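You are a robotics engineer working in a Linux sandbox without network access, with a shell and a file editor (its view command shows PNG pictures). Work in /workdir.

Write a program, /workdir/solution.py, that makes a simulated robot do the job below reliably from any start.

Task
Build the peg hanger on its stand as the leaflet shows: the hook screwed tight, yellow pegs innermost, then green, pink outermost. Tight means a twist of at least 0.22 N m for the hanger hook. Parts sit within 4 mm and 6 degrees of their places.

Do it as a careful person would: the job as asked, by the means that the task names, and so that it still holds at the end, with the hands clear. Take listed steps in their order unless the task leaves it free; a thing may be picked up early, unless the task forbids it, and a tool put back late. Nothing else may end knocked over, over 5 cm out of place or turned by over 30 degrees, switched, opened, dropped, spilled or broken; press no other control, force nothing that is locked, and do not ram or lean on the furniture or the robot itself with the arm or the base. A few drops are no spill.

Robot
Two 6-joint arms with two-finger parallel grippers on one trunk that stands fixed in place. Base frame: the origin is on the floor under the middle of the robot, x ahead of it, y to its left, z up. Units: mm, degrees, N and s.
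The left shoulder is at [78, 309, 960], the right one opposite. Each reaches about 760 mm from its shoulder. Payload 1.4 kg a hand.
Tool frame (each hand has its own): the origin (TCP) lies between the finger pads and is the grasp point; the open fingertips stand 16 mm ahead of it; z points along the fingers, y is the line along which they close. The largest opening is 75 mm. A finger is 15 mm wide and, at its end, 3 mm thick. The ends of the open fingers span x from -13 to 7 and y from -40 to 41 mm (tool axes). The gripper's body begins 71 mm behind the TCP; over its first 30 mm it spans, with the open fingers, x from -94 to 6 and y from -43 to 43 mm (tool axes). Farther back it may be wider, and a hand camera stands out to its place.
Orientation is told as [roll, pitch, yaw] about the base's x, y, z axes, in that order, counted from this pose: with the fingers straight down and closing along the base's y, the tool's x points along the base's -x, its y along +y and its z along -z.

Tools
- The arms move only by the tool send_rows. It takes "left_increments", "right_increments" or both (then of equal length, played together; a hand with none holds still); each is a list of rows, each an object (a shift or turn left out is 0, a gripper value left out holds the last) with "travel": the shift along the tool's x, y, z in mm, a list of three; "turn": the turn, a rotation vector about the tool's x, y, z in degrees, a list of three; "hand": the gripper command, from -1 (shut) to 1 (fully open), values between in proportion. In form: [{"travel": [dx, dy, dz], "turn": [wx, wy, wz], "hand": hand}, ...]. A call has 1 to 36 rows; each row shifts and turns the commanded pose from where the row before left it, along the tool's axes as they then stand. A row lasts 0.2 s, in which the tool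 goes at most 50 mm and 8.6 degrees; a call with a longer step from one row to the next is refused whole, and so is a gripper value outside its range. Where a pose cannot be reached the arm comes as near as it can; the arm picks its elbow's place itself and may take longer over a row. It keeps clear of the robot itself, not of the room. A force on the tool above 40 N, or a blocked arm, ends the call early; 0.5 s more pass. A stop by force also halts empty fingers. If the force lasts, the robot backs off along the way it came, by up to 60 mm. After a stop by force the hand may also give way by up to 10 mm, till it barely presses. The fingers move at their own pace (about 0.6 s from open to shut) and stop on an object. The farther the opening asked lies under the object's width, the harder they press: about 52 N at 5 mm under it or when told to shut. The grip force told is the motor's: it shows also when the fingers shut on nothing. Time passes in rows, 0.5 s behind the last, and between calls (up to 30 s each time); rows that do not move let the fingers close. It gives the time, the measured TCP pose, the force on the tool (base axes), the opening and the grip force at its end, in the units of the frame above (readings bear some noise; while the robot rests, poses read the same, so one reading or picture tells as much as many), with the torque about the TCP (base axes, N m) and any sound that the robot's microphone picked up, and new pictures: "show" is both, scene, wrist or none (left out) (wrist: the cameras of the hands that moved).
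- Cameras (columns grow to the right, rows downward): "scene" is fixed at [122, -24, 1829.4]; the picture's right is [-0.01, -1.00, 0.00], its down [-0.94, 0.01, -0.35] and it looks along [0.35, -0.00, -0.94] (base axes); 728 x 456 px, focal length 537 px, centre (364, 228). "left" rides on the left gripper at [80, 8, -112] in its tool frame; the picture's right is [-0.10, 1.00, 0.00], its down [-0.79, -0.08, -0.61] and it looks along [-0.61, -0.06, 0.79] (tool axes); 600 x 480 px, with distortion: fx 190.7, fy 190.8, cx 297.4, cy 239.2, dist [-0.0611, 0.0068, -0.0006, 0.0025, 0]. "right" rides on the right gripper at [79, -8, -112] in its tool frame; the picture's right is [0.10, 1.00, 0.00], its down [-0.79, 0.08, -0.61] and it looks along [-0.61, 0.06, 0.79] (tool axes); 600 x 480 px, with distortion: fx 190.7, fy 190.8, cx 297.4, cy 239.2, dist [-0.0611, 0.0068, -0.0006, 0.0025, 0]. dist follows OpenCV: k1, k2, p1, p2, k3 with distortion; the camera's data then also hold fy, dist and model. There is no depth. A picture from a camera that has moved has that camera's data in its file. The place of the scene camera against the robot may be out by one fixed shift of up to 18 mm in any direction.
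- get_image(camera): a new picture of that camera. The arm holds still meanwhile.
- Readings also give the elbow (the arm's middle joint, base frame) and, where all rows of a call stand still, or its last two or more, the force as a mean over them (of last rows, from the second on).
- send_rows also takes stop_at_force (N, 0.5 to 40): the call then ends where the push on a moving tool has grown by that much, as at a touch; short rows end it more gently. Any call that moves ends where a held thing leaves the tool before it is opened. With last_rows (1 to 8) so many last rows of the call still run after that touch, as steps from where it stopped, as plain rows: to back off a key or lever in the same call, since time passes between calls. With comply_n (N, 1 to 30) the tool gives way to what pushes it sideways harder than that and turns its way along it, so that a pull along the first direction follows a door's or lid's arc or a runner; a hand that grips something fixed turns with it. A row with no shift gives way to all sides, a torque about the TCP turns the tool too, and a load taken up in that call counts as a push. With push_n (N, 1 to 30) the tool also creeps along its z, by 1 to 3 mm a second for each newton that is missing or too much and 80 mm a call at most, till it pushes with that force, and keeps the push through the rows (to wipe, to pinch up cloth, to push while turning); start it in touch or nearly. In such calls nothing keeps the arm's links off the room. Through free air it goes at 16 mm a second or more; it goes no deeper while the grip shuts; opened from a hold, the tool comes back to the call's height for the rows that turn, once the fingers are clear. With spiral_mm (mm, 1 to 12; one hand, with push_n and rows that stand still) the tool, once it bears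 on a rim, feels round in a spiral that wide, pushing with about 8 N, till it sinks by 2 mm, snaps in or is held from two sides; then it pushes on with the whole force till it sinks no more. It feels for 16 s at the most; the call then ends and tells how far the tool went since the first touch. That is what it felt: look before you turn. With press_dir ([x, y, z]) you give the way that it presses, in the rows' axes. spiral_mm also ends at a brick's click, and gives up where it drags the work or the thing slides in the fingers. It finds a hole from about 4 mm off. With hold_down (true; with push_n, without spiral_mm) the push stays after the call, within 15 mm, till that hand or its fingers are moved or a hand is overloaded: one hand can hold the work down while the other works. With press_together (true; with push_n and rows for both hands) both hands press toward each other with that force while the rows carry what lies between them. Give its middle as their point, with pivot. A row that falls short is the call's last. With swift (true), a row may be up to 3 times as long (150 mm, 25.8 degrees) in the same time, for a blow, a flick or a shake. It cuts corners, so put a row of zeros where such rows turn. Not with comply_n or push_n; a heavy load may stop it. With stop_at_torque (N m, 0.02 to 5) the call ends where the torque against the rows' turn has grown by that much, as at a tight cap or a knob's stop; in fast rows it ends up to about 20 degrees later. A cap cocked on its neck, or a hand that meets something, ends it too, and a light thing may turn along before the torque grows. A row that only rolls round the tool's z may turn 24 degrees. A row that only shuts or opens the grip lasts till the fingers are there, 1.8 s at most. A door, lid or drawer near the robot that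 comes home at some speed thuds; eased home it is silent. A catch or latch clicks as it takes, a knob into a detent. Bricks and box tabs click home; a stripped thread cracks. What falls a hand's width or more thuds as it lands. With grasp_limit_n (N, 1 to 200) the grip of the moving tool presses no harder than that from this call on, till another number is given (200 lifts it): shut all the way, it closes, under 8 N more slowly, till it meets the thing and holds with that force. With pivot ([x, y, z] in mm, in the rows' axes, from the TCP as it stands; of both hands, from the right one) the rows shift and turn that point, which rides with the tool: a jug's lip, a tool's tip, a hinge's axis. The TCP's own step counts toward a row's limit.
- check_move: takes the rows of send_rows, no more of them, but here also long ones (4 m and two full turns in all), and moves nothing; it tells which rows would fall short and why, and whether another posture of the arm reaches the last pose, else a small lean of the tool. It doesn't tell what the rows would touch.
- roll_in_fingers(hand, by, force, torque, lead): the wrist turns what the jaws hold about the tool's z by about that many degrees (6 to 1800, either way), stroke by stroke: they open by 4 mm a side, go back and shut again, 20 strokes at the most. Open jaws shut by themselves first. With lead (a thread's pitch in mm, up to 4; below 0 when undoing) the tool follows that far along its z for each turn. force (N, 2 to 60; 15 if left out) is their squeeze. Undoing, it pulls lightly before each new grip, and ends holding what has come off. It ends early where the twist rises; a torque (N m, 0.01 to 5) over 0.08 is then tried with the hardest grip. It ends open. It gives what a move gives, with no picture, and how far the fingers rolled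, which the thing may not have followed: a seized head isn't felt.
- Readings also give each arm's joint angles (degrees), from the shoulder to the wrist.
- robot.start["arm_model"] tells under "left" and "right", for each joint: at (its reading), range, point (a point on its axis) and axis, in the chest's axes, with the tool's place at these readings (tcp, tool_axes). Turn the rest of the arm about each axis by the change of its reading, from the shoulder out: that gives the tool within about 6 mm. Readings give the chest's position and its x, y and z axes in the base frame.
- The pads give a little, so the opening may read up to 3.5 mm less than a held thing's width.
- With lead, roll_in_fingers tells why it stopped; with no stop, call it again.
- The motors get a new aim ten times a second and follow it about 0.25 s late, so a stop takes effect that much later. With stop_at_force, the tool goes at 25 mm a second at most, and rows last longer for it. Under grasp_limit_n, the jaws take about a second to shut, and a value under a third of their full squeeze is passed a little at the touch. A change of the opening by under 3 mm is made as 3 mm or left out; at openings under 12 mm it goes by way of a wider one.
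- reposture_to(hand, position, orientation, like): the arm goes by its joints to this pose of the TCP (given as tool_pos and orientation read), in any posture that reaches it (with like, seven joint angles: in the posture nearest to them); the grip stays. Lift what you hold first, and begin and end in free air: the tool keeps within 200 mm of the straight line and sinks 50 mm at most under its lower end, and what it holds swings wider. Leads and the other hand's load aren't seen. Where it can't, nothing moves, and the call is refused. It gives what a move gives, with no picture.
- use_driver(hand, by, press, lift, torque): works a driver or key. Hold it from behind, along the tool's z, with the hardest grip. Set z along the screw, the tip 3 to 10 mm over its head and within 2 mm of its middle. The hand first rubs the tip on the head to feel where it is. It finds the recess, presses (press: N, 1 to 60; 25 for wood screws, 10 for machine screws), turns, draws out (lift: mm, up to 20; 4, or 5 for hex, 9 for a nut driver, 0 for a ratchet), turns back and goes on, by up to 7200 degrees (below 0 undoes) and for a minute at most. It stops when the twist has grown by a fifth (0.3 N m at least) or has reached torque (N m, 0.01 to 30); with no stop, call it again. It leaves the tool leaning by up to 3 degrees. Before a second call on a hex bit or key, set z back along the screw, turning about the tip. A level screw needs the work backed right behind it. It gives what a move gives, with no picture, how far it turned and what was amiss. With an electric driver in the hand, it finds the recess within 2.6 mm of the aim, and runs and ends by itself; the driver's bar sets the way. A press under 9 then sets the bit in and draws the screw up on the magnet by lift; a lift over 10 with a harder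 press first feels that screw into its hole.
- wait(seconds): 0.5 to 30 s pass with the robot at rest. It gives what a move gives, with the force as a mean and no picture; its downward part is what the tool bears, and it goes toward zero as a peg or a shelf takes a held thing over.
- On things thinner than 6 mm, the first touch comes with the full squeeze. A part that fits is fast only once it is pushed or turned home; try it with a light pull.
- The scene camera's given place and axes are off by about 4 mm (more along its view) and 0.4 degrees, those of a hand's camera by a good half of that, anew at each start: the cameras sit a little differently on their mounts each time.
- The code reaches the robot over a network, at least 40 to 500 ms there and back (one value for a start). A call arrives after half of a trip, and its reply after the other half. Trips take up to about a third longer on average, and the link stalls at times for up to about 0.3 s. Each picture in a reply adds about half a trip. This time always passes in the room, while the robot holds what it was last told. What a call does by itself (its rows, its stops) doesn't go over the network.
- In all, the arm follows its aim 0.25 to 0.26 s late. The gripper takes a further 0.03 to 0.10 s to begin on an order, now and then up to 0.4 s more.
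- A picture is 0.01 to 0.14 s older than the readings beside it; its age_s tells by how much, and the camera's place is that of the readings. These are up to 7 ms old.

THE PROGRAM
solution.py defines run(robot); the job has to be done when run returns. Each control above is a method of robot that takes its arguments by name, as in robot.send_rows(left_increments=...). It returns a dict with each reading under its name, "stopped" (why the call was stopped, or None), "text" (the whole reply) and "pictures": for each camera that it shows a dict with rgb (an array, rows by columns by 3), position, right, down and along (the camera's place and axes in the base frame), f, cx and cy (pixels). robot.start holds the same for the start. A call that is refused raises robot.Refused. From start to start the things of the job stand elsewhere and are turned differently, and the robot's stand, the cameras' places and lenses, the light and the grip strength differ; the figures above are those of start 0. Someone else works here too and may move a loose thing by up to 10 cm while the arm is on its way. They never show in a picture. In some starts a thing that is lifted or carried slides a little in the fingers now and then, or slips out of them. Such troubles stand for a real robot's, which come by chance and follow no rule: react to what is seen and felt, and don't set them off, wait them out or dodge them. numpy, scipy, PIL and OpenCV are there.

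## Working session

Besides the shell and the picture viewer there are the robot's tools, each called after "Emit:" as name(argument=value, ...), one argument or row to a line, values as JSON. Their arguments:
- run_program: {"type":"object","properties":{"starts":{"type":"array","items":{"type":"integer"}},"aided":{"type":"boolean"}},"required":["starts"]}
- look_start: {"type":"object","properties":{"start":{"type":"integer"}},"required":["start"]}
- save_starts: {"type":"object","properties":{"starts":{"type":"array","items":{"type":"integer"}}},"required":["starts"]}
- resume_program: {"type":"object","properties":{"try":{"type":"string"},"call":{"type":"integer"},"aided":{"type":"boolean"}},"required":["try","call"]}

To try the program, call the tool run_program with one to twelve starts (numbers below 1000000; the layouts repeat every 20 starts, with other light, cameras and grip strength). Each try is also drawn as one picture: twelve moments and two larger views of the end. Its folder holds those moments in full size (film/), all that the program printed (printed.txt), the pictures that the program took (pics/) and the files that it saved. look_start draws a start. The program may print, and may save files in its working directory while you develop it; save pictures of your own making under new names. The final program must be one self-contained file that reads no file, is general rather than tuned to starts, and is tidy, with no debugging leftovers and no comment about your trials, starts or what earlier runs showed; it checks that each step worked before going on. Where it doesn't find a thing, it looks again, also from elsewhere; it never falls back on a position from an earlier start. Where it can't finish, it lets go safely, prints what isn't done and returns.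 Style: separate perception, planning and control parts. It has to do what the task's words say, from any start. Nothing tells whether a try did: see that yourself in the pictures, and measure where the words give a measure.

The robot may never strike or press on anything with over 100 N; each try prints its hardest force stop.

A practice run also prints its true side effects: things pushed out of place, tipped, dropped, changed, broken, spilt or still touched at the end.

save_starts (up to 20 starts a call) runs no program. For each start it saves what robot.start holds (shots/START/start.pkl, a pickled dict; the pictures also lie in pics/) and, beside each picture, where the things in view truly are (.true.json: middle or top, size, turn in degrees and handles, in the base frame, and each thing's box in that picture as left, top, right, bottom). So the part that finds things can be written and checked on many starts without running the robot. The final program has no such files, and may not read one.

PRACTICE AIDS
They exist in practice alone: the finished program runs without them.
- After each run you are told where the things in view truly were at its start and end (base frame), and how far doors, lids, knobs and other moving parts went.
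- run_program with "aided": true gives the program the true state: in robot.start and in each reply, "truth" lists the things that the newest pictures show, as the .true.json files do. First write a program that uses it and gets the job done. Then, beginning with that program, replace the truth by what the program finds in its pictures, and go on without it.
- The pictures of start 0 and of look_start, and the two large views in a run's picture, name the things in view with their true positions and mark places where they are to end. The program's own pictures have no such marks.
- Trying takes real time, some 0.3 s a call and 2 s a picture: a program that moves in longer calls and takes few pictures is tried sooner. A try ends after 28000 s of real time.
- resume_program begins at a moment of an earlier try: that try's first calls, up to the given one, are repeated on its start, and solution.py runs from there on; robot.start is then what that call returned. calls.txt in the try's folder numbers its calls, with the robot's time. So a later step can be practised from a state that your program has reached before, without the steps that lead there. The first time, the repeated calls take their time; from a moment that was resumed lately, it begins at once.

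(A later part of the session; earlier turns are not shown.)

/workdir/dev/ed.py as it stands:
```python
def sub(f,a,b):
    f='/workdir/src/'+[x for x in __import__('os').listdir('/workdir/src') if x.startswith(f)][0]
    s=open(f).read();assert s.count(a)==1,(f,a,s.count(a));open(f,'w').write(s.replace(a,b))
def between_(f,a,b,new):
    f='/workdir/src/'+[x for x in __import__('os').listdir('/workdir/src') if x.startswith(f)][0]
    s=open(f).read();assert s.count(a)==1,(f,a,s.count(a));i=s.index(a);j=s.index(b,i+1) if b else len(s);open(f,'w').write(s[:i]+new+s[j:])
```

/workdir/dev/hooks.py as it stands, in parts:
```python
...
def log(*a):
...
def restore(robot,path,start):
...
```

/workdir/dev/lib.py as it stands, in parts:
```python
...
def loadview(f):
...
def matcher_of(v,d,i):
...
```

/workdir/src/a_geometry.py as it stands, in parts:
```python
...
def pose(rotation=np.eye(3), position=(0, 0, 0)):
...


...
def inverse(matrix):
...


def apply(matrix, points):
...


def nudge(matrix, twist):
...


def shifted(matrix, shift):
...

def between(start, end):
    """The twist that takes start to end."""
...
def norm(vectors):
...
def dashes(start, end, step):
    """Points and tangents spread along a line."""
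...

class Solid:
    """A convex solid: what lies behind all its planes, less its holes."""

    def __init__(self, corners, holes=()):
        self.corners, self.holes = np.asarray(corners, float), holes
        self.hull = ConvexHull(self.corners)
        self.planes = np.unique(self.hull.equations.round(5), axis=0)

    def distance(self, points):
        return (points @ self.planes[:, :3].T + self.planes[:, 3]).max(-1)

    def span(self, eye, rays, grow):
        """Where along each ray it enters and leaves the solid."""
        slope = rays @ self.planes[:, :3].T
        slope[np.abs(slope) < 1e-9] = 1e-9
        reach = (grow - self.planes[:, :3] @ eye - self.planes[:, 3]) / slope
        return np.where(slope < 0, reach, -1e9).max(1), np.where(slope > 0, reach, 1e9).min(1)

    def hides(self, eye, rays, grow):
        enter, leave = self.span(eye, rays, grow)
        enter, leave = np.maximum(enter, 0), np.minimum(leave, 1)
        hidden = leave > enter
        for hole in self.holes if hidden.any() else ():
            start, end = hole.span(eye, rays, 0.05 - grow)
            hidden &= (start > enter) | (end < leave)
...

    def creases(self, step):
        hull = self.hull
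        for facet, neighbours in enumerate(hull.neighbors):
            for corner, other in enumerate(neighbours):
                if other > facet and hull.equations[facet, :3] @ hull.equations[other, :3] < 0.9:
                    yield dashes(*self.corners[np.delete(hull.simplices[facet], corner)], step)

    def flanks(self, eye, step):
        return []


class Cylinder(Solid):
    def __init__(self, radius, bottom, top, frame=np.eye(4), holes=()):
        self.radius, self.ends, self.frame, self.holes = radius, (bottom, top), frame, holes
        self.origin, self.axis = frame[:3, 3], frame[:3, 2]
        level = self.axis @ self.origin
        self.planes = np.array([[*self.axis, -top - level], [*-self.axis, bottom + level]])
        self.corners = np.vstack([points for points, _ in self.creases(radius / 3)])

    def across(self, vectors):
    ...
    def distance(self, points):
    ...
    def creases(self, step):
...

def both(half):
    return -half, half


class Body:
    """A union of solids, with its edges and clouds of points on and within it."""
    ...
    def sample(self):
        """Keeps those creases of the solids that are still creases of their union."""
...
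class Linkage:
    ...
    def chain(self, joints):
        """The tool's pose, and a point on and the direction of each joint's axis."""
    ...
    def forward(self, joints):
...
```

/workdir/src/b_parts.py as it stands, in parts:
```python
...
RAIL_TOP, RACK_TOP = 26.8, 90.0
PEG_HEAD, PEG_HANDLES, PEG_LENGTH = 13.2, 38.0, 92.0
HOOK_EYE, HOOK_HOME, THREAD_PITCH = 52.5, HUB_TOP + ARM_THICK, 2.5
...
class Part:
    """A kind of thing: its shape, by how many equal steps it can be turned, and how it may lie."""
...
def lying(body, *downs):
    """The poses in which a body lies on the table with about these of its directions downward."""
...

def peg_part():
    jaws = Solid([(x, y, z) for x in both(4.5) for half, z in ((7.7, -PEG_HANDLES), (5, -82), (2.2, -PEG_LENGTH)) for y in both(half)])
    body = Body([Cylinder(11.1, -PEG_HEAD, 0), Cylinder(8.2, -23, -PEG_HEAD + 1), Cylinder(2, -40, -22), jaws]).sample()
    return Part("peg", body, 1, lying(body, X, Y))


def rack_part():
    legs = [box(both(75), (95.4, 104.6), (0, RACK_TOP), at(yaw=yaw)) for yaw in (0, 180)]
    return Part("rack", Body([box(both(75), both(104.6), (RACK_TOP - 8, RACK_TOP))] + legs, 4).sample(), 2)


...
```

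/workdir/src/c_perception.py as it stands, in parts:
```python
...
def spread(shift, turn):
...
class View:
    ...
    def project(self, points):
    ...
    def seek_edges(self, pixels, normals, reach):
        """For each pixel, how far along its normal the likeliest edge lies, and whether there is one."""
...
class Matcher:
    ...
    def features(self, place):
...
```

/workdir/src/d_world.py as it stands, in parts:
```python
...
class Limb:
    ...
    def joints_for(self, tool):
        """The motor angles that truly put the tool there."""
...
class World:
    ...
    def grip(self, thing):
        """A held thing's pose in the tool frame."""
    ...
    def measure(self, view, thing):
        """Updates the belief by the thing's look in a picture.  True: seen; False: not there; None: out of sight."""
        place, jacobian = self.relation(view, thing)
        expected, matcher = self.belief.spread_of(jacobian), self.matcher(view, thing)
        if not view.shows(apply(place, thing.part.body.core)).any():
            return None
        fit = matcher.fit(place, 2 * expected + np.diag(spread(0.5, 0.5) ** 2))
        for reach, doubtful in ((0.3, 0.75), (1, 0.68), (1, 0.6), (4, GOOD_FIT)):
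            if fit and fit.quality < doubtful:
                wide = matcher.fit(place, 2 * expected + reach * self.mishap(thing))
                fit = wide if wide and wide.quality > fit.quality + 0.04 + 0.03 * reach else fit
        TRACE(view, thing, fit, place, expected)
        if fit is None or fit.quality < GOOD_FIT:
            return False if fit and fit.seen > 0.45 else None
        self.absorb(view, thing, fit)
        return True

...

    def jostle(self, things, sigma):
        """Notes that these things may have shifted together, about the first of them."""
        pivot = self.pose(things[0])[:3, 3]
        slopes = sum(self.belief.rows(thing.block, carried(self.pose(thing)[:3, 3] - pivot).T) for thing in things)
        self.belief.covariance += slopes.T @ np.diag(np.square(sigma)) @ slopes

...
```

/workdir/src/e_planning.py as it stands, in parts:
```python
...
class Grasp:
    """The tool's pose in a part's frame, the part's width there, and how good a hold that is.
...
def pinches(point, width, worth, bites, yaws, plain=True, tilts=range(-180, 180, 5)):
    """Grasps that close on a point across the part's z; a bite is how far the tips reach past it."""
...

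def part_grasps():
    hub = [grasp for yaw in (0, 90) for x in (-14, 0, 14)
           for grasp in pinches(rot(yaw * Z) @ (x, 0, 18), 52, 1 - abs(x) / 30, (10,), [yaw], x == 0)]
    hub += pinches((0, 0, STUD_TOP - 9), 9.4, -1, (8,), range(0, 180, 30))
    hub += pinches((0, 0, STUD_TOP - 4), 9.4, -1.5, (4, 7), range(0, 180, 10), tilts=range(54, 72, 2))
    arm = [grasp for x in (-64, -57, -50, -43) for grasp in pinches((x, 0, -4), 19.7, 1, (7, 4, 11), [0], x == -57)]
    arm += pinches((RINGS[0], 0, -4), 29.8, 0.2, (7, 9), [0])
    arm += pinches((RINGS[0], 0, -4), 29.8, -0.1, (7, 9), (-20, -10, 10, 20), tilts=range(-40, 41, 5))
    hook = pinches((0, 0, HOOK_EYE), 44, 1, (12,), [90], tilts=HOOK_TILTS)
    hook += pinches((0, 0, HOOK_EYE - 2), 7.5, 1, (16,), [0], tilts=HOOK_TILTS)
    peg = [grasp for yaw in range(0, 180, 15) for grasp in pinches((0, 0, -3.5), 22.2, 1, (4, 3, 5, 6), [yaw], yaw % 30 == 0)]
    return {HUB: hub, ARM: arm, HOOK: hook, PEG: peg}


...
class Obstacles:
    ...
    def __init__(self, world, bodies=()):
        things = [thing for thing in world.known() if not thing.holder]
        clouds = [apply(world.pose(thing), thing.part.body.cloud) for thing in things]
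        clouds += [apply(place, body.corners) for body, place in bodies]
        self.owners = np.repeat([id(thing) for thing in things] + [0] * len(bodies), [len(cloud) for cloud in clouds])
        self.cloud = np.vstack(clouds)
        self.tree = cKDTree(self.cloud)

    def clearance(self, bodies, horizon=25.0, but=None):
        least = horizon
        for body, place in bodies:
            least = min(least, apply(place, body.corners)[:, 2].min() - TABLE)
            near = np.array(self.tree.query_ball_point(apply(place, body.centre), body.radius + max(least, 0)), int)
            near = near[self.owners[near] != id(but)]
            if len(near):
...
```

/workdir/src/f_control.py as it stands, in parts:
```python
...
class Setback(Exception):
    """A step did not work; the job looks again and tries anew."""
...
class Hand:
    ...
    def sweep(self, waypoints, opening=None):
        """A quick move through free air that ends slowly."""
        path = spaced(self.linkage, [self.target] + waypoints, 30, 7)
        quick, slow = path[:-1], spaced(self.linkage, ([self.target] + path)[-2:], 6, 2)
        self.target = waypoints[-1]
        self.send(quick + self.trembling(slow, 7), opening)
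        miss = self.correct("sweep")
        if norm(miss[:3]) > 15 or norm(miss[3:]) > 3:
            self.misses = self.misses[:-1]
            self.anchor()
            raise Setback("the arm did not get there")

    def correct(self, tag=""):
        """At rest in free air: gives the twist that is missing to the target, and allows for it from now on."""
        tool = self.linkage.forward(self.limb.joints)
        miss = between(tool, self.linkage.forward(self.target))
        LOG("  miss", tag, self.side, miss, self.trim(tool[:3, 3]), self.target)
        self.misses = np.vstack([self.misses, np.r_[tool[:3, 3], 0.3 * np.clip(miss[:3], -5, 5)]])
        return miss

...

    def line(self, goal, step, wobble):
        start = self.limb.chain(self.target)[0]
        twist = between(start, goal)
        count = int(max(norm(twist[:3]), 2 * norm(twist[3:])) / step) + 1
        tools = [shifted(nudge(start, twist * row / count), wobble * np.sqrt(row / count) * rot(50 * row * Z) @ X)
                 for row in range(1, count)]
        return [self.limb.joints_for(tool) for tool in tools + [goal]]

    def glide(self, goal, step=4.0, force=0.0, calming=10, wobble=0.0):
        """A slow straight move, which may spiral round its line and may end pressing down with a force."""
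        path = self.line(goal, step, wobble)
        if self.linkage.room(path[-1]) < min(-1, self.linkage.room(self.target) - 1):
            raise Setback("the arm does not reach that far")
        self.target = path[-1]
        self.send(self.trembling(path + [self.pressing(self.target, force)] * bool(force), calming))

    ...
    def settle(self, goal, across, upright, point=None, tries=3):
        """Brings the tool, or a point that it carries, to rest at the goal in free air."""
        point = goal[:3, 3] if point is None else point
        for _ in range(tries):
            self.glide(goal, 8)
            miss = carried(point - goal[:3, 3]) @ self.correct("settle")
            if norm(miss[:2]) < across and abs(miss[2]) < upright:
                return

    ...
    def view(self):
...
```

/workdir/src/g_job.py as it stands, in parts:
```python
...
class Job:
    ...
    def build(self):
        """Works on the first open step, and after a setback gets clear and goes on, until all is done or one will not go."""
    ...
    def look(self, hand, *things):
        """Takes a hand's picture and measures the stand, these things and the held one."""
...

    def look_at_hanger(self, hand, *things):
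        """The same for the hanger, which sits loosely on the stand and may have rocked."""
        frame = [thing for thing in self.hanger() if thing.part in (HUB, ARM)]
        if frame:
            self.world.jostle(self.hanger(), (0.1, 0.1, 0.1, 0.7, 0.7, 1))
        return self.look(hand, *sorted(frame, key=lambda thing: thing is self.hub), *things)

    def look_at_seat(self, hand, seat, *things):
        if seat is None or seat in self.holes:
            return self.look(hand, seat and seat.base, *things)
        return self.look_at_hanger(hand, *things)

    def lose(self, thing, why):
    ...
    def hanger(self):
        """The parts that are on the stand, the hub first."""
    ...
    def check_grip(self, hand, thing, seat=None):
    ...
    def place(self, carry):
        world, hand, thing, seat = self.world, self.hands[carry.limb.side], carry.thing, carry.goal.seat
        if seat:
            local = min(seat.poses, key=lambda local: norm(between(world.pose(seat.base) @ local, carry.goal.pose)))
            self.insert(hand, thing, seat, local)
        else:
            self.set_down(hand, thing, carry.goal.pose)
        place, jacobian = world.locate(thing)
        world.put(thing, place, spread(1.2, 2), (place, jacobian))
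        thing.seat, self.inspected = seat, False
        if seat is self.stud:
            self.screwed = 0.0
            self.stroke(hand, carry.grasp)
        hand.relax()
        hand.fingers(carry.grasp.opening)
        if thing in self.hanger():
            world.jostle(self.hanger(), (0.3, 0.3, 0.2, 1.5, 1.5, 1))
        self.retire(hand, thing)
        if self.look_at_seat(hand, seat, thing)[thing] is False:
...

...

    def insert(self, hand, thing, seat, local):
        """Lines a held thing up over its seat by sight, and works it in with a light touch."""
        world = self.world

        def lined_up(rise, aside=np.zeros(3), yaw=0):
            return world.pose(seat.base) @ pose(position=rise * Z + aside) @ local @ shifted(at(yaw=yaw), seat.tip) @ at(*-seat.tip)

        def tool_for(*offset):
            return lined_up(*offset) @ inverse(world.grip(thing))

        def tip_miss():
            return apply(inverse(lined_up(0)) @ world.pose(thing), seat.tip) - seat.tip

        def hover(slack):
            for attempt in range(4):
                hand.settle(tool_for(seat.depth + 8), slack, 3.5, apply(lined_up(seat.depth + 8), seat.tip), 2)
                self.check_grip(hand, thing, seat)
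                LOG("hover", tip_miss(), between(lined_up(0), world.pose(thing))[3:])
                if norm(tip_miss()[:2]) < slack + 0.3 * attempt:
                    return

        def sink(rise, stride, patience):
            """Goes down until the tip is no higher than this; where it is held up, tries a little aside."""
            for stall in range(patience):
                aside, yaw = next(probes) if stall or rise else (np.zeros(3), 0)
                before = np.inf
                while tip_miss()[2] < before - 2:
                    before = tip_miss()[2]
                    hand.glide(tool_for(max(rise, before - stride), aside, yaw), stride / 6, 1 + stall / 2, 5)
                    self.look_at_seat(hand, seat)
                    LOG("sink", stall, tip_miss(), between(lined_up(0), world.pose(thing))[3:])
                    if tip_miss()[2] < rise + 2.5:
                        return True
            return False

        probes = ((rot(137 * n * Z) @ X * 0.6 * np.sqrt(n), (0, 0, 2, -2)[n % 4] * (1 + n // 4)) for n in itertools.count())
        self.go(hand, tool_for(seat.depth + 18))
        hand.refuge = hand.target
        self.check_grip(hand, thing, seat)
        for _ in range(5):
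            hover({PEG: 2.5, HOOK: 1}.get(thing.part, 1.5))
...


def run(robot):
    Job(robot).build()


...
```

View /workdir/v/a.png

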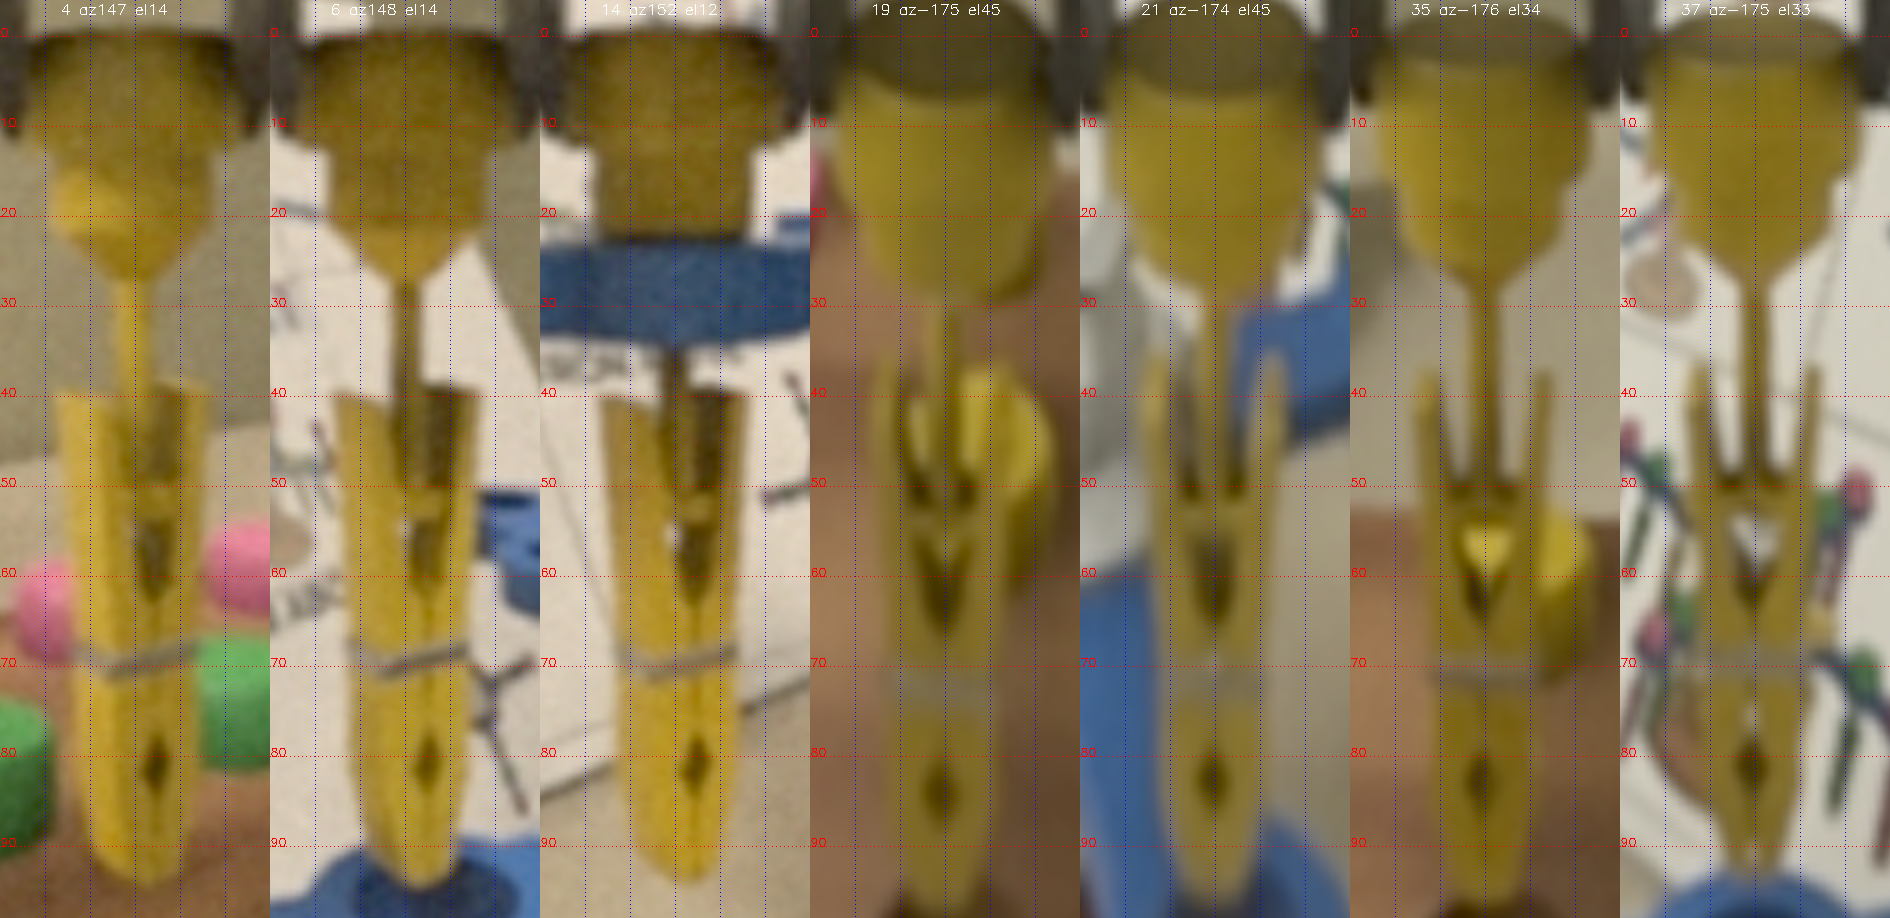

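```bash
cd /workdir/dev; python - <<'E'
from ed import *
between_('a_','class Solid:','    def distance(self, points):','''class Solid:
    """A convex solid: what lies behind all its planes, less its holes."""

    def __init__(self, corners, holes=()):
        self.corners, self.holes = np.asarray(corners, float), holes
        hull = ConvexHull(self.corners)
        self.planes = np.unique(hull.equations.round(5), axis=0)
        self.sharp, self.soft = [], []
        for facet, corner in itertools.product(range(len(hull.simplices)), range(3)):
            other = hull.neighbors[facet, corner]
            sides = hull.equations[[facet, other]]
            flatness = sides[0, :3] @ sides[1, :3]
            if other > facet and flatness < 0.9999:
                ends = self.corners[np.delete(hull.simplices[facet], corner)]
                (self.sharp if flatness < 0.9 else self.soft).append((ends, sides))

''')
between_('a_','''    def creases(self, step):
        hull = self.hull''','class Cylinder','''    def creases(self, step):
        return [dashes(*ends, step) for ends, _ in self.sharp]

    def flanks(self, eye, step):
        """The soft edges along which the eye grazes the solid."""
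        return [dashes(*ends, step) for ends, sides in self.soft if np.prod(sides[:, :3] @ eye + sides[:, 3]) < 0]


''')
sub('a_','''def both(half):''','''def cone(*levels):
    """A round solid from the radius at each of its heights."""
    return Solid([rot(yaw * Z) @ (radius, 0, z) for radius, z in levels for yaw in range(0, 360, 20)])


def both(half):''')
E
cat > p2.py <<'E'
import sys;sys.path.insert(0,'/workdir/dev')
from lib import *
import os
def make(p):
    nr,ne,ce,sr,ht,hy,hx,wy,jy,jz,ty,tx,L,th,vz,hh,hr=p
    handles=[Solid([(x,side*y,z) for x in both(hx) for y,z in((hy,-ht),(hy-th,-ht),(wy,-68),(-.1,-68),(-.1,-vz-4),(2.2,-vz))]) for side in(-1,1)]
    jaws=Solid([(x,y,z) for a,b,z in((hx,wy,-67.9),(hx,jy,-jz),(tx,ty,-L)) for x in both(a) for y in both(b)])
    return Body([Cylinder(hr,-hh,0),Cylinder(nr,-ne,-12),cone((nr-.1,-ne+.1),(sr,-ce)),Cylinder(sr,-52,-22),jaws,*handles]).sample()
V=[]
for n in (4,5,6,7,8,9,10,11,12,13,14,19,20,21,22,23,24,25,35,36,37,38,39):
    v,d=loadview(f'runs/023_start20/v{n:03d}.pkl');i=[i for i,t in enumerate(d['things']) if t[3]]
    if i:V.append([matcher_of(v,d,i[0]),d['things'][i[0]][2],n])
def score(p,keep=False):
    b=make(p);s=[];q=[]
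    for it in V:
        m,M,n=it;m.body=b
        f=m.fit(M,np.diag(spread(.4,.6)**2)) if not keep else max([m.fit(M,np.diag(s**2)) for s in (spread(.4,.6),spread(2,3))],key=lambda f:f.quality)
        if keep:it[1]=f.pose
        F=m.features(f.pose);off,found=m.view.seek_edges(m.view.project(apply(f.pose,F.points)),F.normals,1.5)
        s.append(np.average(np.where(found,np.exp(-(off/.7)**2),0),weights=F.weights*np.where(F.outer,1,.35)));q.append(f.quality)
    if keep:print(np.round(q,2),np.mean(q))
    return np.mean(s)
p=np.array([8.8,21,27.5,1.7,39.5,7.3,4.3,5.8,5,80,2.8,3.5,92,1.6,58,13.2,11.1])
st=np.array([.2,.7,.7,.2,.5,.3,.3,.3,.3,2,.4,.5,.7,.3,2,.3,.1])
best=score(p,True)
for it in range(3):
    for k in range(len(p)):
        for sg in(1,-1):
            ok=False
            while True:
                r=p.copy();r[k]+=sg*st[k];s=score(r)
                if s>best+.001:best,p,ok=s,r,True
                else:break
            if ok:break
    best=score(p,True);best=score(p);print(best,p,flush=True)
E
cd ..; timeout 570 python dev/p2.py
```

```text
[0.73 0.76 0.79 0.77 0.72 0.73 0.73 0.75 0.65 0.72 0.77 0.59 0.59 0.66 0.67 0.64 0.66 0.66 0.76 0.74 0.69 0.66 0.65] 0.6996269130191584
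[0.77 0.8  0.78 0.82 0.78 0.81 0.8  0.78 0.72 0.72 0.79 0.58 0.55 0.62 0.67 0.61 0.66 0.62 0.77 0.72 0.75 0.69 0.67] 0.7170743425922208
0.7009655299559531 [ 9.  21.  28.2  1.9 39.5  7.   4.   5.5  5.6 80.   2.8  4.  92.   1.6 62.  13.2 11.1]
[0.77 0.8  0.79 0.82 0.79 0.8  0.81 0.8  0.73 0.72 0.8  0.62 0.56 0.67 0.69 0.64 0.7  0.63 0.77 0.72 0.73 0.68 0.66] 0.7272311962286899
0.7199620626076445 [ 9.  21.  28.2  1.9 39.5  7.3  4.   5.5  5.6 80.   2.8  4.  92.   1.9 62.  13.2 11.1]
[0.76 0.8  0.8  0.82 0.79 0.81 0.81 0.8  0.73 0.72 0.81 0.62 0.58 0.67 0.69 0.65 0.73 0.63 0.77 0.73 0.72 0.69 0.66] 0.729973667797228
0.718926397835076 [ 9.  21.  28.2  1.9 39.5  7.3  4.   5.5  5.6 80.   2.8  4.  92.   1.9 62.  13.2 11.1]
```

```bash
cd /workdir/dev; python - <<'E'
from ed import *
between_('b_','def peg_part():','def rack_part','''def peg_part():
    profile = ((7.3, -PEG_HANDLES), (5.4, -PEG_HANDLES), (2.2, -62), (-0.1, -66), (-0.1, -68), (5.5, -68))
    handles = [Solid([(x, side * y, z) for x in both(4) for y, z in profile]) for side in (-1, 1)]
    jaws = Solid([(x, y, z) for x in both(4) for half, z in ((5.5, -67.9), (5.5, -80), (2.8, -PEG_LENGTH)) for y in both(half)])
    knob = [Cylinder(11.1, -PEG_HEAD, 0), Cylinder(8.9, -21, -PEG_HEAD + 1), cone((8.8, -20.9), (1.9, -28))]
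    body = Body([*knob, Cylinder(1.9, -52, -22), *handles, jaws]).sample()
    return Part("peg", body, 1, lying(body, X, Y))


''')
sub('b_','13.2, 38.0, 92.0','13.2, 39.5, 92.0')
E
cd ..; python dev/fq.py 5 250,230,350,400 023_start20:6 023_start20:19 023_start20:20 023_start20:38
```

```text
023_start20:6 0.81 mask 0.98 [ 1.08 -1.24 -0.12  0.87  0.97 -1.01]
023_start20:19 0.61 mask 0.98 [ 2.46 -0.19 -0.75 -0.35 -0.52  0.15]
023_start20:20 0.62 mask 1.0 [ 0.12  0.28 -0.38  0.02 -0.49 -0.15]
023_start20:38 0.71 mask 0.97 [-0.25 -0.13  0.09 -0.13 -0.1  -0.19]
```

View /workdir/v/a.png

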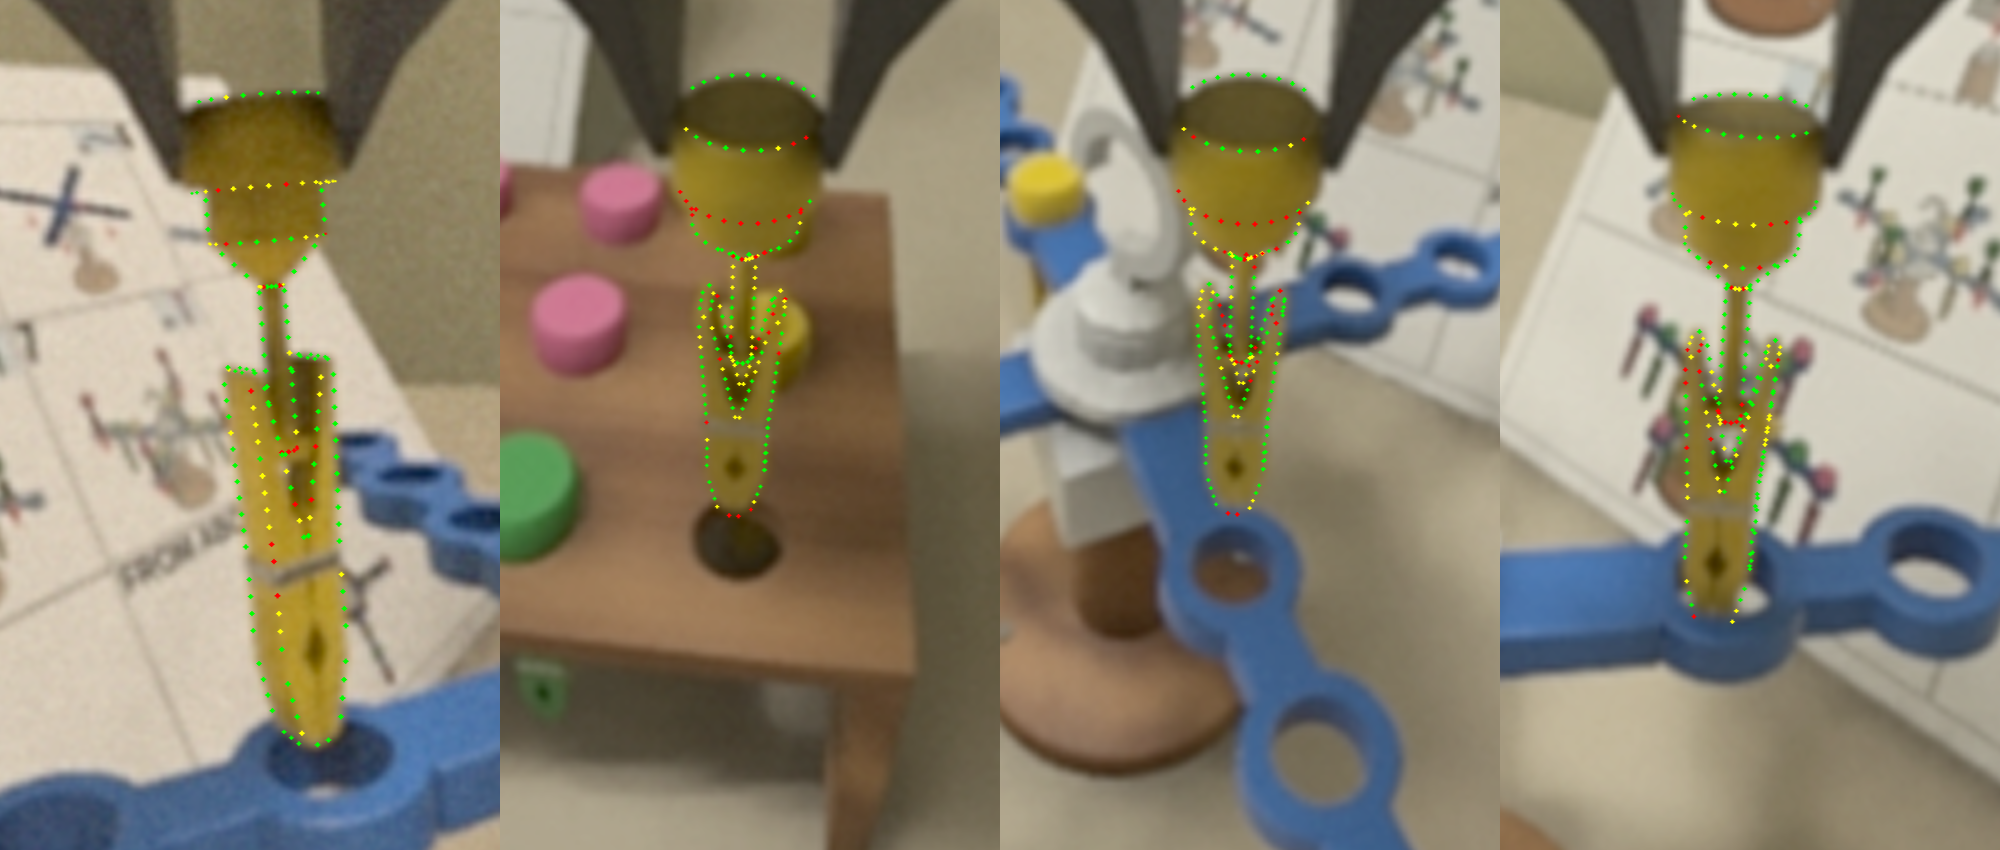

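```bash
cd /workdir/dev; python - <<'E'
from ed import *
# trim
between_('f_','    def correct(self, tag=""):','    def line(self','''    def correct(self):
        """At rest in free air: gives the twist that is missing to the target, and allows for it from now on."""
        tool = self.linkage.forward(self.limb.joints)
        miss, trim = between(tool, self.linkage.forward(self.target)), self.trim(tool[:3, 3])
        LOG("  miss", self.side, miss, trim, self.target)
        self.misses = np.vstack([np.r_[tool[:3, 3], np.clip(miss[:3] + trim, -8, 8)], self.misses])
        return miss

    def trim(self, position):
        """The shift of the command that makes up for the misses noted lately near this position."""
        weights = 0.75 ** np.arange(len(self.misses)) * np.exp(-0.5 * (norm(self.misses[:, :3] - position) / 70) ** 2)
        return weights @ self.misses[:, 3:] / (weights.sum() + 0.9)

''')
sub('f_','self.correct("sweep")','self.correct()')
sub('f_','self.correct("settle")','self.correct()')
sub('f_','self.misses = self.misses[:-1]','self.misses = self.misses[1:]')
between_('f_','    def line(self, goal, step, wobble):','    def glide(','''    def line(self, goal, step, wobble):
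        start = self.limb.chain(self.target)[0]
        twist = between(start, goal)
        count = int(1.3 * max(norm(twist[:3]), 2 * norm(twist[3:])) / step) + 1
        tools = [shifted(nudge(start, twist * np.sin(row / count * np.pi / 2)), wobble * np.sqrt(row / count) * rot(50 * row * Z) @ X)
                 for row in range(1, count)]
        return [self.limb.joints_for(tool) for tool in tools + [goal]]

''')
sub('f_','"""A slow straight move, which may spiral','"""A straight move that ends slowly; it may spiral')
# peg grasps
sub('e_','''    peg = [grasp for yaw in range(0, 180, 15) for grasp in pinches((0, 0, -3.5), 22.2, 1, (4, 3, 5, 6), [yaw], yaw % 30 == 0)]
''','''    peg = [dipped(grasp, depth) for yaw in range(0, 180, 15) for depth in (8, 7)
           for grasp in pinches((0, 0, 0), 22.2, depth / 4 - 1, (5,), [yaw], yaw % 30 == 0 and depth == 8, range(-110, 111, 5))]
''')
sub('e_','''def part_grasps():''','''def dipped(grasp, depth):
    """The grasp moved along the part's z until the fingertips reach so far below its origin."""
    tips = apply(grasp.tool, np.array([(x, 0, z) for x, z, _ in FINGER_TIP[:2]]))
    return Grasp(shifted(grasp.tool, (-depth - tips[:, 2].min()) * Z), grasp.width, grasp.worth, grasp.plain)


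def part_grasps():''')
sub('e_','''        self.tree = cKDTree(self.cloud)

    def clearance(self, bodies, horizon=25.0, but=None):
        least = horizon
        for body, place in bodies:
            least = min(least, apply(place, body.corners)[:, 2].min() - TABLE)
''','''        self.tree = cKDTree(self.cloud)
        self.slabs = [(thing.part.body, inverse(world.pose(thing))) for thing in things if thing.part in (RACK, LEAFLET)]

    def clearance(self, bodies, horizon=25.0, but=None):
        corners = np.vstack([apply(place, body.corners) for body, place in bodies])
        least = min(horizon, corners[:, 2].min() - TABLE, *(body.distance(apply(back, corners)).min() for body, back in self.slabs))
        for body, place in bodies:
''')
# held things are judged more leniently
sub('d_','''        if fit is None or fit.quality < GOOD_FIT:
            return False if''','''        if fit is None or fit.quality < (0.8 if thing.holder else 1) * GOOD_FIT:
            return False if''')
# hanger looks
between_('g_','    def look_at_hanger(self','    def look_at_seat','''    def look_at_hanger(self, hand, *things):
        """The same for the hanger, which sits loosely on the stand and may have rocked, as may its arms."""
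        world, parts = self.world, self.hanger()
        arms = [arm for arm in self.arms if arm in parts]
        if parts:
            world.jostle(parts, (0.1, 0.1, 0.1, 0.7, 0.7, 1))
        for arm in arms:
            pegs = [peg for peg in self.pegs if peg.seat and peg.seat.base is arm]
            world.jostle([arm, *pegs], (0.05, 0.05, 0.05, 0.1, 0.1, 0.4), TONGUE * X)
        return self.look(hand, *arms, *(parts[:1] if self.hook not in parts or not self.tight else ()), *things)

''')
sub('d_','''    def jostle(self, things, sigma):
        """Notes that these things may have shifted together, about the first of them."""
        pivot = self.pose(things[0])[:3, 3]''','''    def jostle(self, things, sigma, pivot=np.zeros(3)):
        """Notes that these things may have shifted together, about a point of the first of them."""
        pivot = apply(self.pose(things[0]), pivot)''')
between_('g_','    def insert(self, hand','def run(robot)','''    def insert(self, hand, thing, seat, local):
        """Lines a held thing up over its seat by sight, and works it in with a light touch."""
        world, peg = self.world, thing.part is PEG

        def home():
            return world.pose(seat.base) @ local

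        def tool_for(place, rise, aside=np.zeros(3), yaw=0):
            return shifted(place @ at(*seat.tip, yaw) @ at(*-seat.tip), rise * place[:3, 2] + aside) @ inverse(world.grip(thing))

        def tip_miss():
            return apply(inverse(home()) @ world.pose(thing), seat.tip) - seat.tip

        def hover(slack):
            for attempt in range(4):
                hand.settle(tool_for(home(), seat.depth + 8), slack, 3.5, apply(home(), seat.tip + (seat.depth + 8) * Z), 2)
                self.check_grip(hand, thing, seat)
                LOG("hover", tip_miss(), between(home(), world.pose(thing))[3:])
                if norm(tip_miss()[:2]) < slack + 0.3 * attempt:
                    break
            return home()

        def sink(aim, rise, stride, patience):
            """Goes down until the tip is no higher than this; where it is held up, tries a little aside.

            A ring gives way to a peg, so a peg keeps to its first aim.
            """
            for stall in range(patience):
                aside, yaw = next(probes) if stall or rise else (np.zeros(3), 0)
                before = np.inf
                while tip_miss()[2] < before - 2:
                    before = tip_miss()[2]
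                    tool = tool_for(aim if peg else home(), max(rise, before - stride), aside, yaw)
                    hand.glide(tool, stride / 6, (not peg) + stall / 2, 5)
                    self.look_at_seat(hand, seat)
                    LOG("sink", stall, tip_miss(), between(home(), world.pose(thing))[3:], between(aim, home()))
                    if tip_miss()[2] < rise + (4 if peg else 2.5):
                        return True
            return False

        probes = ((rot(137 * n * Z) @ X * 0.6 * np.sqrt(n), (0, 0, 2, -2)[n % 4] * (1 + n // 4)) for n in itertools.count())
        self.go(hand, tool_for(home(), seat.depth + 18))
        hand.refuge = hand.target
        self.check_grip(hand, thing, seat)
        for _ in range(5):
            aim = hover({PEG: 2.2, HOOK: 1}.get(thing.part, 1.5))
            if sink(aim, max(seat.depth - (9 if peg else 6), 0), 20 if peg else 16, 2):
                probes = ((rot(137 * n * Z) @ X * 0.6 * np.sqrt(n), 0) for n in itertools.count())
                if sink(aim, 0, 14 + seat.depth / 3.5, 6):
                    return
                break
        raise Setback(f"the {thing} does not go in")


''')
sub('g_','''world.jostle(self.hanger(), (0.3''','''world.jostle(self.hanger(), (0.3''')
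E
cd ..; cat > solution.py <<'E'
import sys;sys.path.insert(0,'/workdir/dev')
import hooks
from hooks import *
def run(robot):
    J=restore(robot,'/workdir/dev/s20_tight.pkl','/workdir/dev/s20_start.pkl')
    for h in J.hands.values():h.misses=np.zeros((0,6))
    try:J.build()
    except Exception:log(traceback.format_exc())
E
cat dev/h3.py; python -c "
import sys;sys.path.insert(0,'dev')
from lib import *
print({k.name:len(v) for k,v in GRASPS.items()})"
```

```text
"""dry run of the planner on the saved layouts"""
import sys;sys.path.insert(0,'/workdir/dev')
from lib import *
import json
print({p.name:(len(g),sum(x.plain for x in g)) for p,g in GRASPS.items()})
def d(M,c):
    t=M@c.grasp.tool;return f'az{np.degrees(np.arctan2(t[0,1]*-1,t[1,1])):.0f}/{np.degrees(np.arccos(-t[2,2])):.0f}'
def mount(W,P,things,seat,stops=()):
    out=[]
    for leg in range(5):
        t=time.time();c=P.plan(things,seat,[s for s in stops if s is not seat and not W.occupant(s)])
        if c is None:out.append(f'NONE {time.time()-t:.0f}s');break
        out.append(f"{c.limb.side[0]} {c.score:.1f} w{c.grasp.width:.0f} {d(W.pose(c.thing),c)}>{d(c.goal.pose,c)}"+('' if c.goal.seat is seat else f'@{c.goal.pose[0,3]:.0f},{c.goal.pose[1,3]:.0f},{yawof(c.goal.pose):.0f}')+f' {time.time()-t:.0f}s')
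        W.put(c.thing,c.goal.pose,np.zeros(6));c.thing.seat=c.goal.seat
        if c.goal.seat is seat:things.remove(c.thing);break
    return ' | '.join(out)
pegs='p' in sys.argv
for n in map(int,[a for a in sys.argv[1:] if a!='p']):
    st=pickle.load(open(f'/workdir/shots/{n}/start.pkl','rb'));W=World(st);tr=json.load(open(f'/workdir/shots/{n}/pics/000_scene.true.json'))['things']
    def add(p,c,M):t=W.new(p,c);W.put(t,M,np.zeros(6));return t
    stand=add(STAND,'wood',at(535,0,740,45));hub=[add(HUB,'white',at(*t['centre'][:2],740,t['yaw'])) for t in tr if 'hub' in t['name']] or [add(HUB,'white',at(600,180,740))]
    arms=[add(ARM,'blue',at(*t['centre'][:2],776,t['yaw'])) for t in tr if 'arm' in t['name']];A=list(arms);H=hub[0]
    rack=add(RACK,'wood',at(510,-300,740))
    if len(arms)==4:M=W.pose(arms[0]).copy();M[:3,3]=np.mean([W.pose(a)[:3,3] for a in arms],0);M[2,3]=740;add(RAILS,'wood',M)
    P=Planner(W)
    print(n,'hub',W.pose(H)[:2,3].round(),mount(W,P,hub,Seat(stand,[at(z=POST_TOP,yaw=a) for a in range(0,360,90)],13,0)))
    W.put(H,at(535,0,740+POST_TOP,45),np.zeros(6))
    print('  arms yaw',round(yawof(W.pose(arms[0]))),len(arms))
    for y in (270,0,180,90)[:len(arms)]:print('   ',y+45,mount(W,P,arms,Seat(H,[at(yaw=y)@at(SOCKET-TONGUE,0,HUB_TOP+ARM_THICK)],20,0)))
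    if pegs:
        add(HOOK,'white',at(535,0,740+POST_TOP+36.9,20))
        def ps(b,x,y,z):return Seat(b,[at(x,y,z+PEG_HEAD,a) for a in range(0,360,15)],79,0)
        rs=[ps(rack,x,y,RACK_TOP) for x,y in RACK_HOLES];PG=[]
        for i,s in enumerate(RANDOM.permutation(rs)):t=add(PEG,PEG_COLOURS[i%3],W.pose(rack)@s.poses[0]);t.seat=s;PG.append(t)
        for c,x in zip(PEG_COLOURS,RINGS):
            rings=sorted([ps(a,x,0,0) for a in A],key=lambda s:-W.pose(s.base)[0,3]-.3*W.pose(s.base)[1,3]);pp=[t for t in PG if t.colour==c]
            for s in rings:print('   ',c,(W.pose(s.base)@s.poses[0])[:2,3].round(),mount(W,P,pp,s,rings+rs))
{'hub': 2376, 'arm': 2288, 'hook': 12, 'peg': 2160}
```

```bash
cd /workdir; time python dev/h3.py p 0
```

```text
{'hub': (2376, 648), 'arm': (2288, 216), 'hook': (12, 4), 'peg': (2160, 276)}
0 hub [551. 158.] l -1.3 w52 az-94/30>az-45/30 0s
  arms yaw -74 4
    315 l -2.7 w30 az-74/45>az-45/45 0s
    45 l -5.1 w30 az-74/20>az60/28@400,-40,60 1s | r -1.5 w20 az60/32>az45/40 0s
    225 l -4.6 w30 az-74/20>az-135/28@400,0,-135 1s | r -1.2 w20 az45/33>az45/25 0s
    135 l -2.7 w30 az86/20>az-65/20 0s
    yellow [583.  48.] r -4.1 w22 az-0/30>az60/30@487,-48,60 2s | l -2.2 w22 az-60/40>az-30/40 0s
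    yellow [583. -48.] r -2.2 w22 az-0/40>az30/40 0s
    yellow [487.  48.] r -1.8 w22 az15/35>az30/35 0s
    yellow [487. -48.] r -1.6 w22 az15/25>az15/25 0s
    green [611.  76.] l -2.9 w22 az-45/60>az-45/60 0s
    green [611. -76.] r -2.2 w22 az30/45>az-0/45 0s
    green [459.  76.] r -1.8 w22 az-0/35>az30/35 0s
    green [459. -76.] r -1.6 w22 az-0/35>az-0/35 0s
    pink [640. 105.] l -3.4 w22 az-30/70>az-60/70 0s
    pink [ 640. -105.] r -2.8 w22 az-0/50>az45/50 0s
    pink [430. 105.] r -1.8 w22 az-0/35>az30/35 0s
    pink [ 430. -105.] r -1.6 w22 az-0/20>az-0/20 0s
real	0m6.431s
user	0m6.380s
sys	0m0.252s
```

Emit:
resume_program(
  try="022_start20",
  call=434,
)

```text
start 20: the program ran to its end; ended at 1508 s after 133 calls; force stops 0; side effects: none; picture: runs/024_start20/film.png
truly, at the start (base frame, mm): hanger hub middle [551.0, 158.0, 765.0], turned -94.0 degrees; hanger arm middle [414.0, 295.0, 761.0], turned -74.0 degrees; hanger arm middle [462.0, 308.0, 761.0], turned -74.0 degrees; hanger arm middle [510.0, 322.0, 761.0], turned -74.0 degrees; hanger arm middle [558.0, 336.0, 761.0], turned -74.0 degrees; hanging peg middle [510.0, -369.0, 797.0], turned -90.0 degrees; hanging peg middle [460.0, -231.0, 797.0], turned -90.0 degrees; hanging peg middle [460.0, -369.0, 797.0], turned -90.0 degrees; hanging peg middle [560.0, -369.0, 797.0], turned -90.0 degrees; hanging peg middle [460.0, -323.0, 797.0], turned -90.0 degrees; hanging peg middle [510.0, -277.0, 797.0], turned -90.0 degrees; hanging peg middle [560.0, -231.0, 797.0], turned -90.0 degrees; hanging peg middle [510.0, -231.0, 797.0], turned -90.0 degrees; hanging peg middle [560.0, -277.0, 797.0], turned -90.0 degrees; hanging peg middle [560.0, -323.0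, 797.0], turned -90.0 degrees; hanging peg middle [460.0, -277.0, 797.0], turned -90.0 degrees
truly, at the end (base frame, mm): hanger hub middle [535.0, 0.0, 850.0], turned -133.0 degrees; hanger arm middle [592.0, 67.0, 848.0], turned 50.0 degrees; hanger arm middle [470.0, 59.0, 848.0], turned 138.0 degrees; hanger arm middle [600.0, -60.0, 848.0], turned -43.0 degrees; hanger arm middle [475.0, -65.0, 848.0], turned -133.0 degrees; hanging peg middle [484.0, 46.0, 830.0], turned -134.0 degrees; hanging peg middle [579.0, 52.0, 830.0], turned -91.0 degrees; hanging peg middle [488.0, -50.0, 830.0], turned -69.0 degrees; hanging peg middle [585.0, -46.0, 830.0], turned -104.0 degrees; hanging peg middle [460.0, -323.0, 797.0], turned -90.0 degrees; hanging peg middle [510.0, -277.0, 797.0], turned -90.0 degrees; hanging peg middle [560.0, -231.0, 797.0], turned -90.0 degrees; hanging peg middle [605.0, 83.0, 830.0], turned -100.0 degrees; hanging peg middle [560.0, -277.0, 797.0], turned -90.0 degrees; hanging peg middle [560.0, -323.0, 797.0], turned -90.0 degrees; hanging peg middle [460.0, -277.0, 797.0], turned -90.0 degrees
Setback: no way to bring the yellow peg to its place
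Setback: no way to bring the yellow peg to its place
Setback: no way to bring the yellow peg to its place
Setback: no way to bring the yellow peg to its place
Setback: no way to bring the yellow peg to its place
Setback: no way to bring the yellow peg to its place
Setback: no way to bring the yellow peg to its place
Setback: no way to bring the yellow peg to its place
Setback: no way to bring the yellow peg to its place
Setback: no way to bring the yellow peg to its place
Setback: no way to bring the yellow peg to its place
Setback: no way to bring the yellow peg to its place
Setback: no way to bring the yellow peg to its place
Setback: no way to bring the yellow peg to its place
Setback: no way to bring the yellow peg to its place
Setback: no way to bring the yellow peg to its place
Setback: no way to bring the yellow peg to its place
Setback: no way to bring the yellow peg to its place
Setback: no way to bring the yellow peg to its place
Setback: no way to bring the yellow peg to its place
Setback: no way to bring the yellow peg to its place
Setback: no way to bring the yellow peg to its place
Setback: no way to bring the yellow peg to its place
Setback: no way to bring the yellow peg to its place
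Setback: no way to bring the yellow peg to its place
Setback: no way to bring the yellow peg to its place
Not done: hang the yellow pegs
Not done: hang the green pegs
Not done: hang the pink pegs
Not done: check the hanger
```

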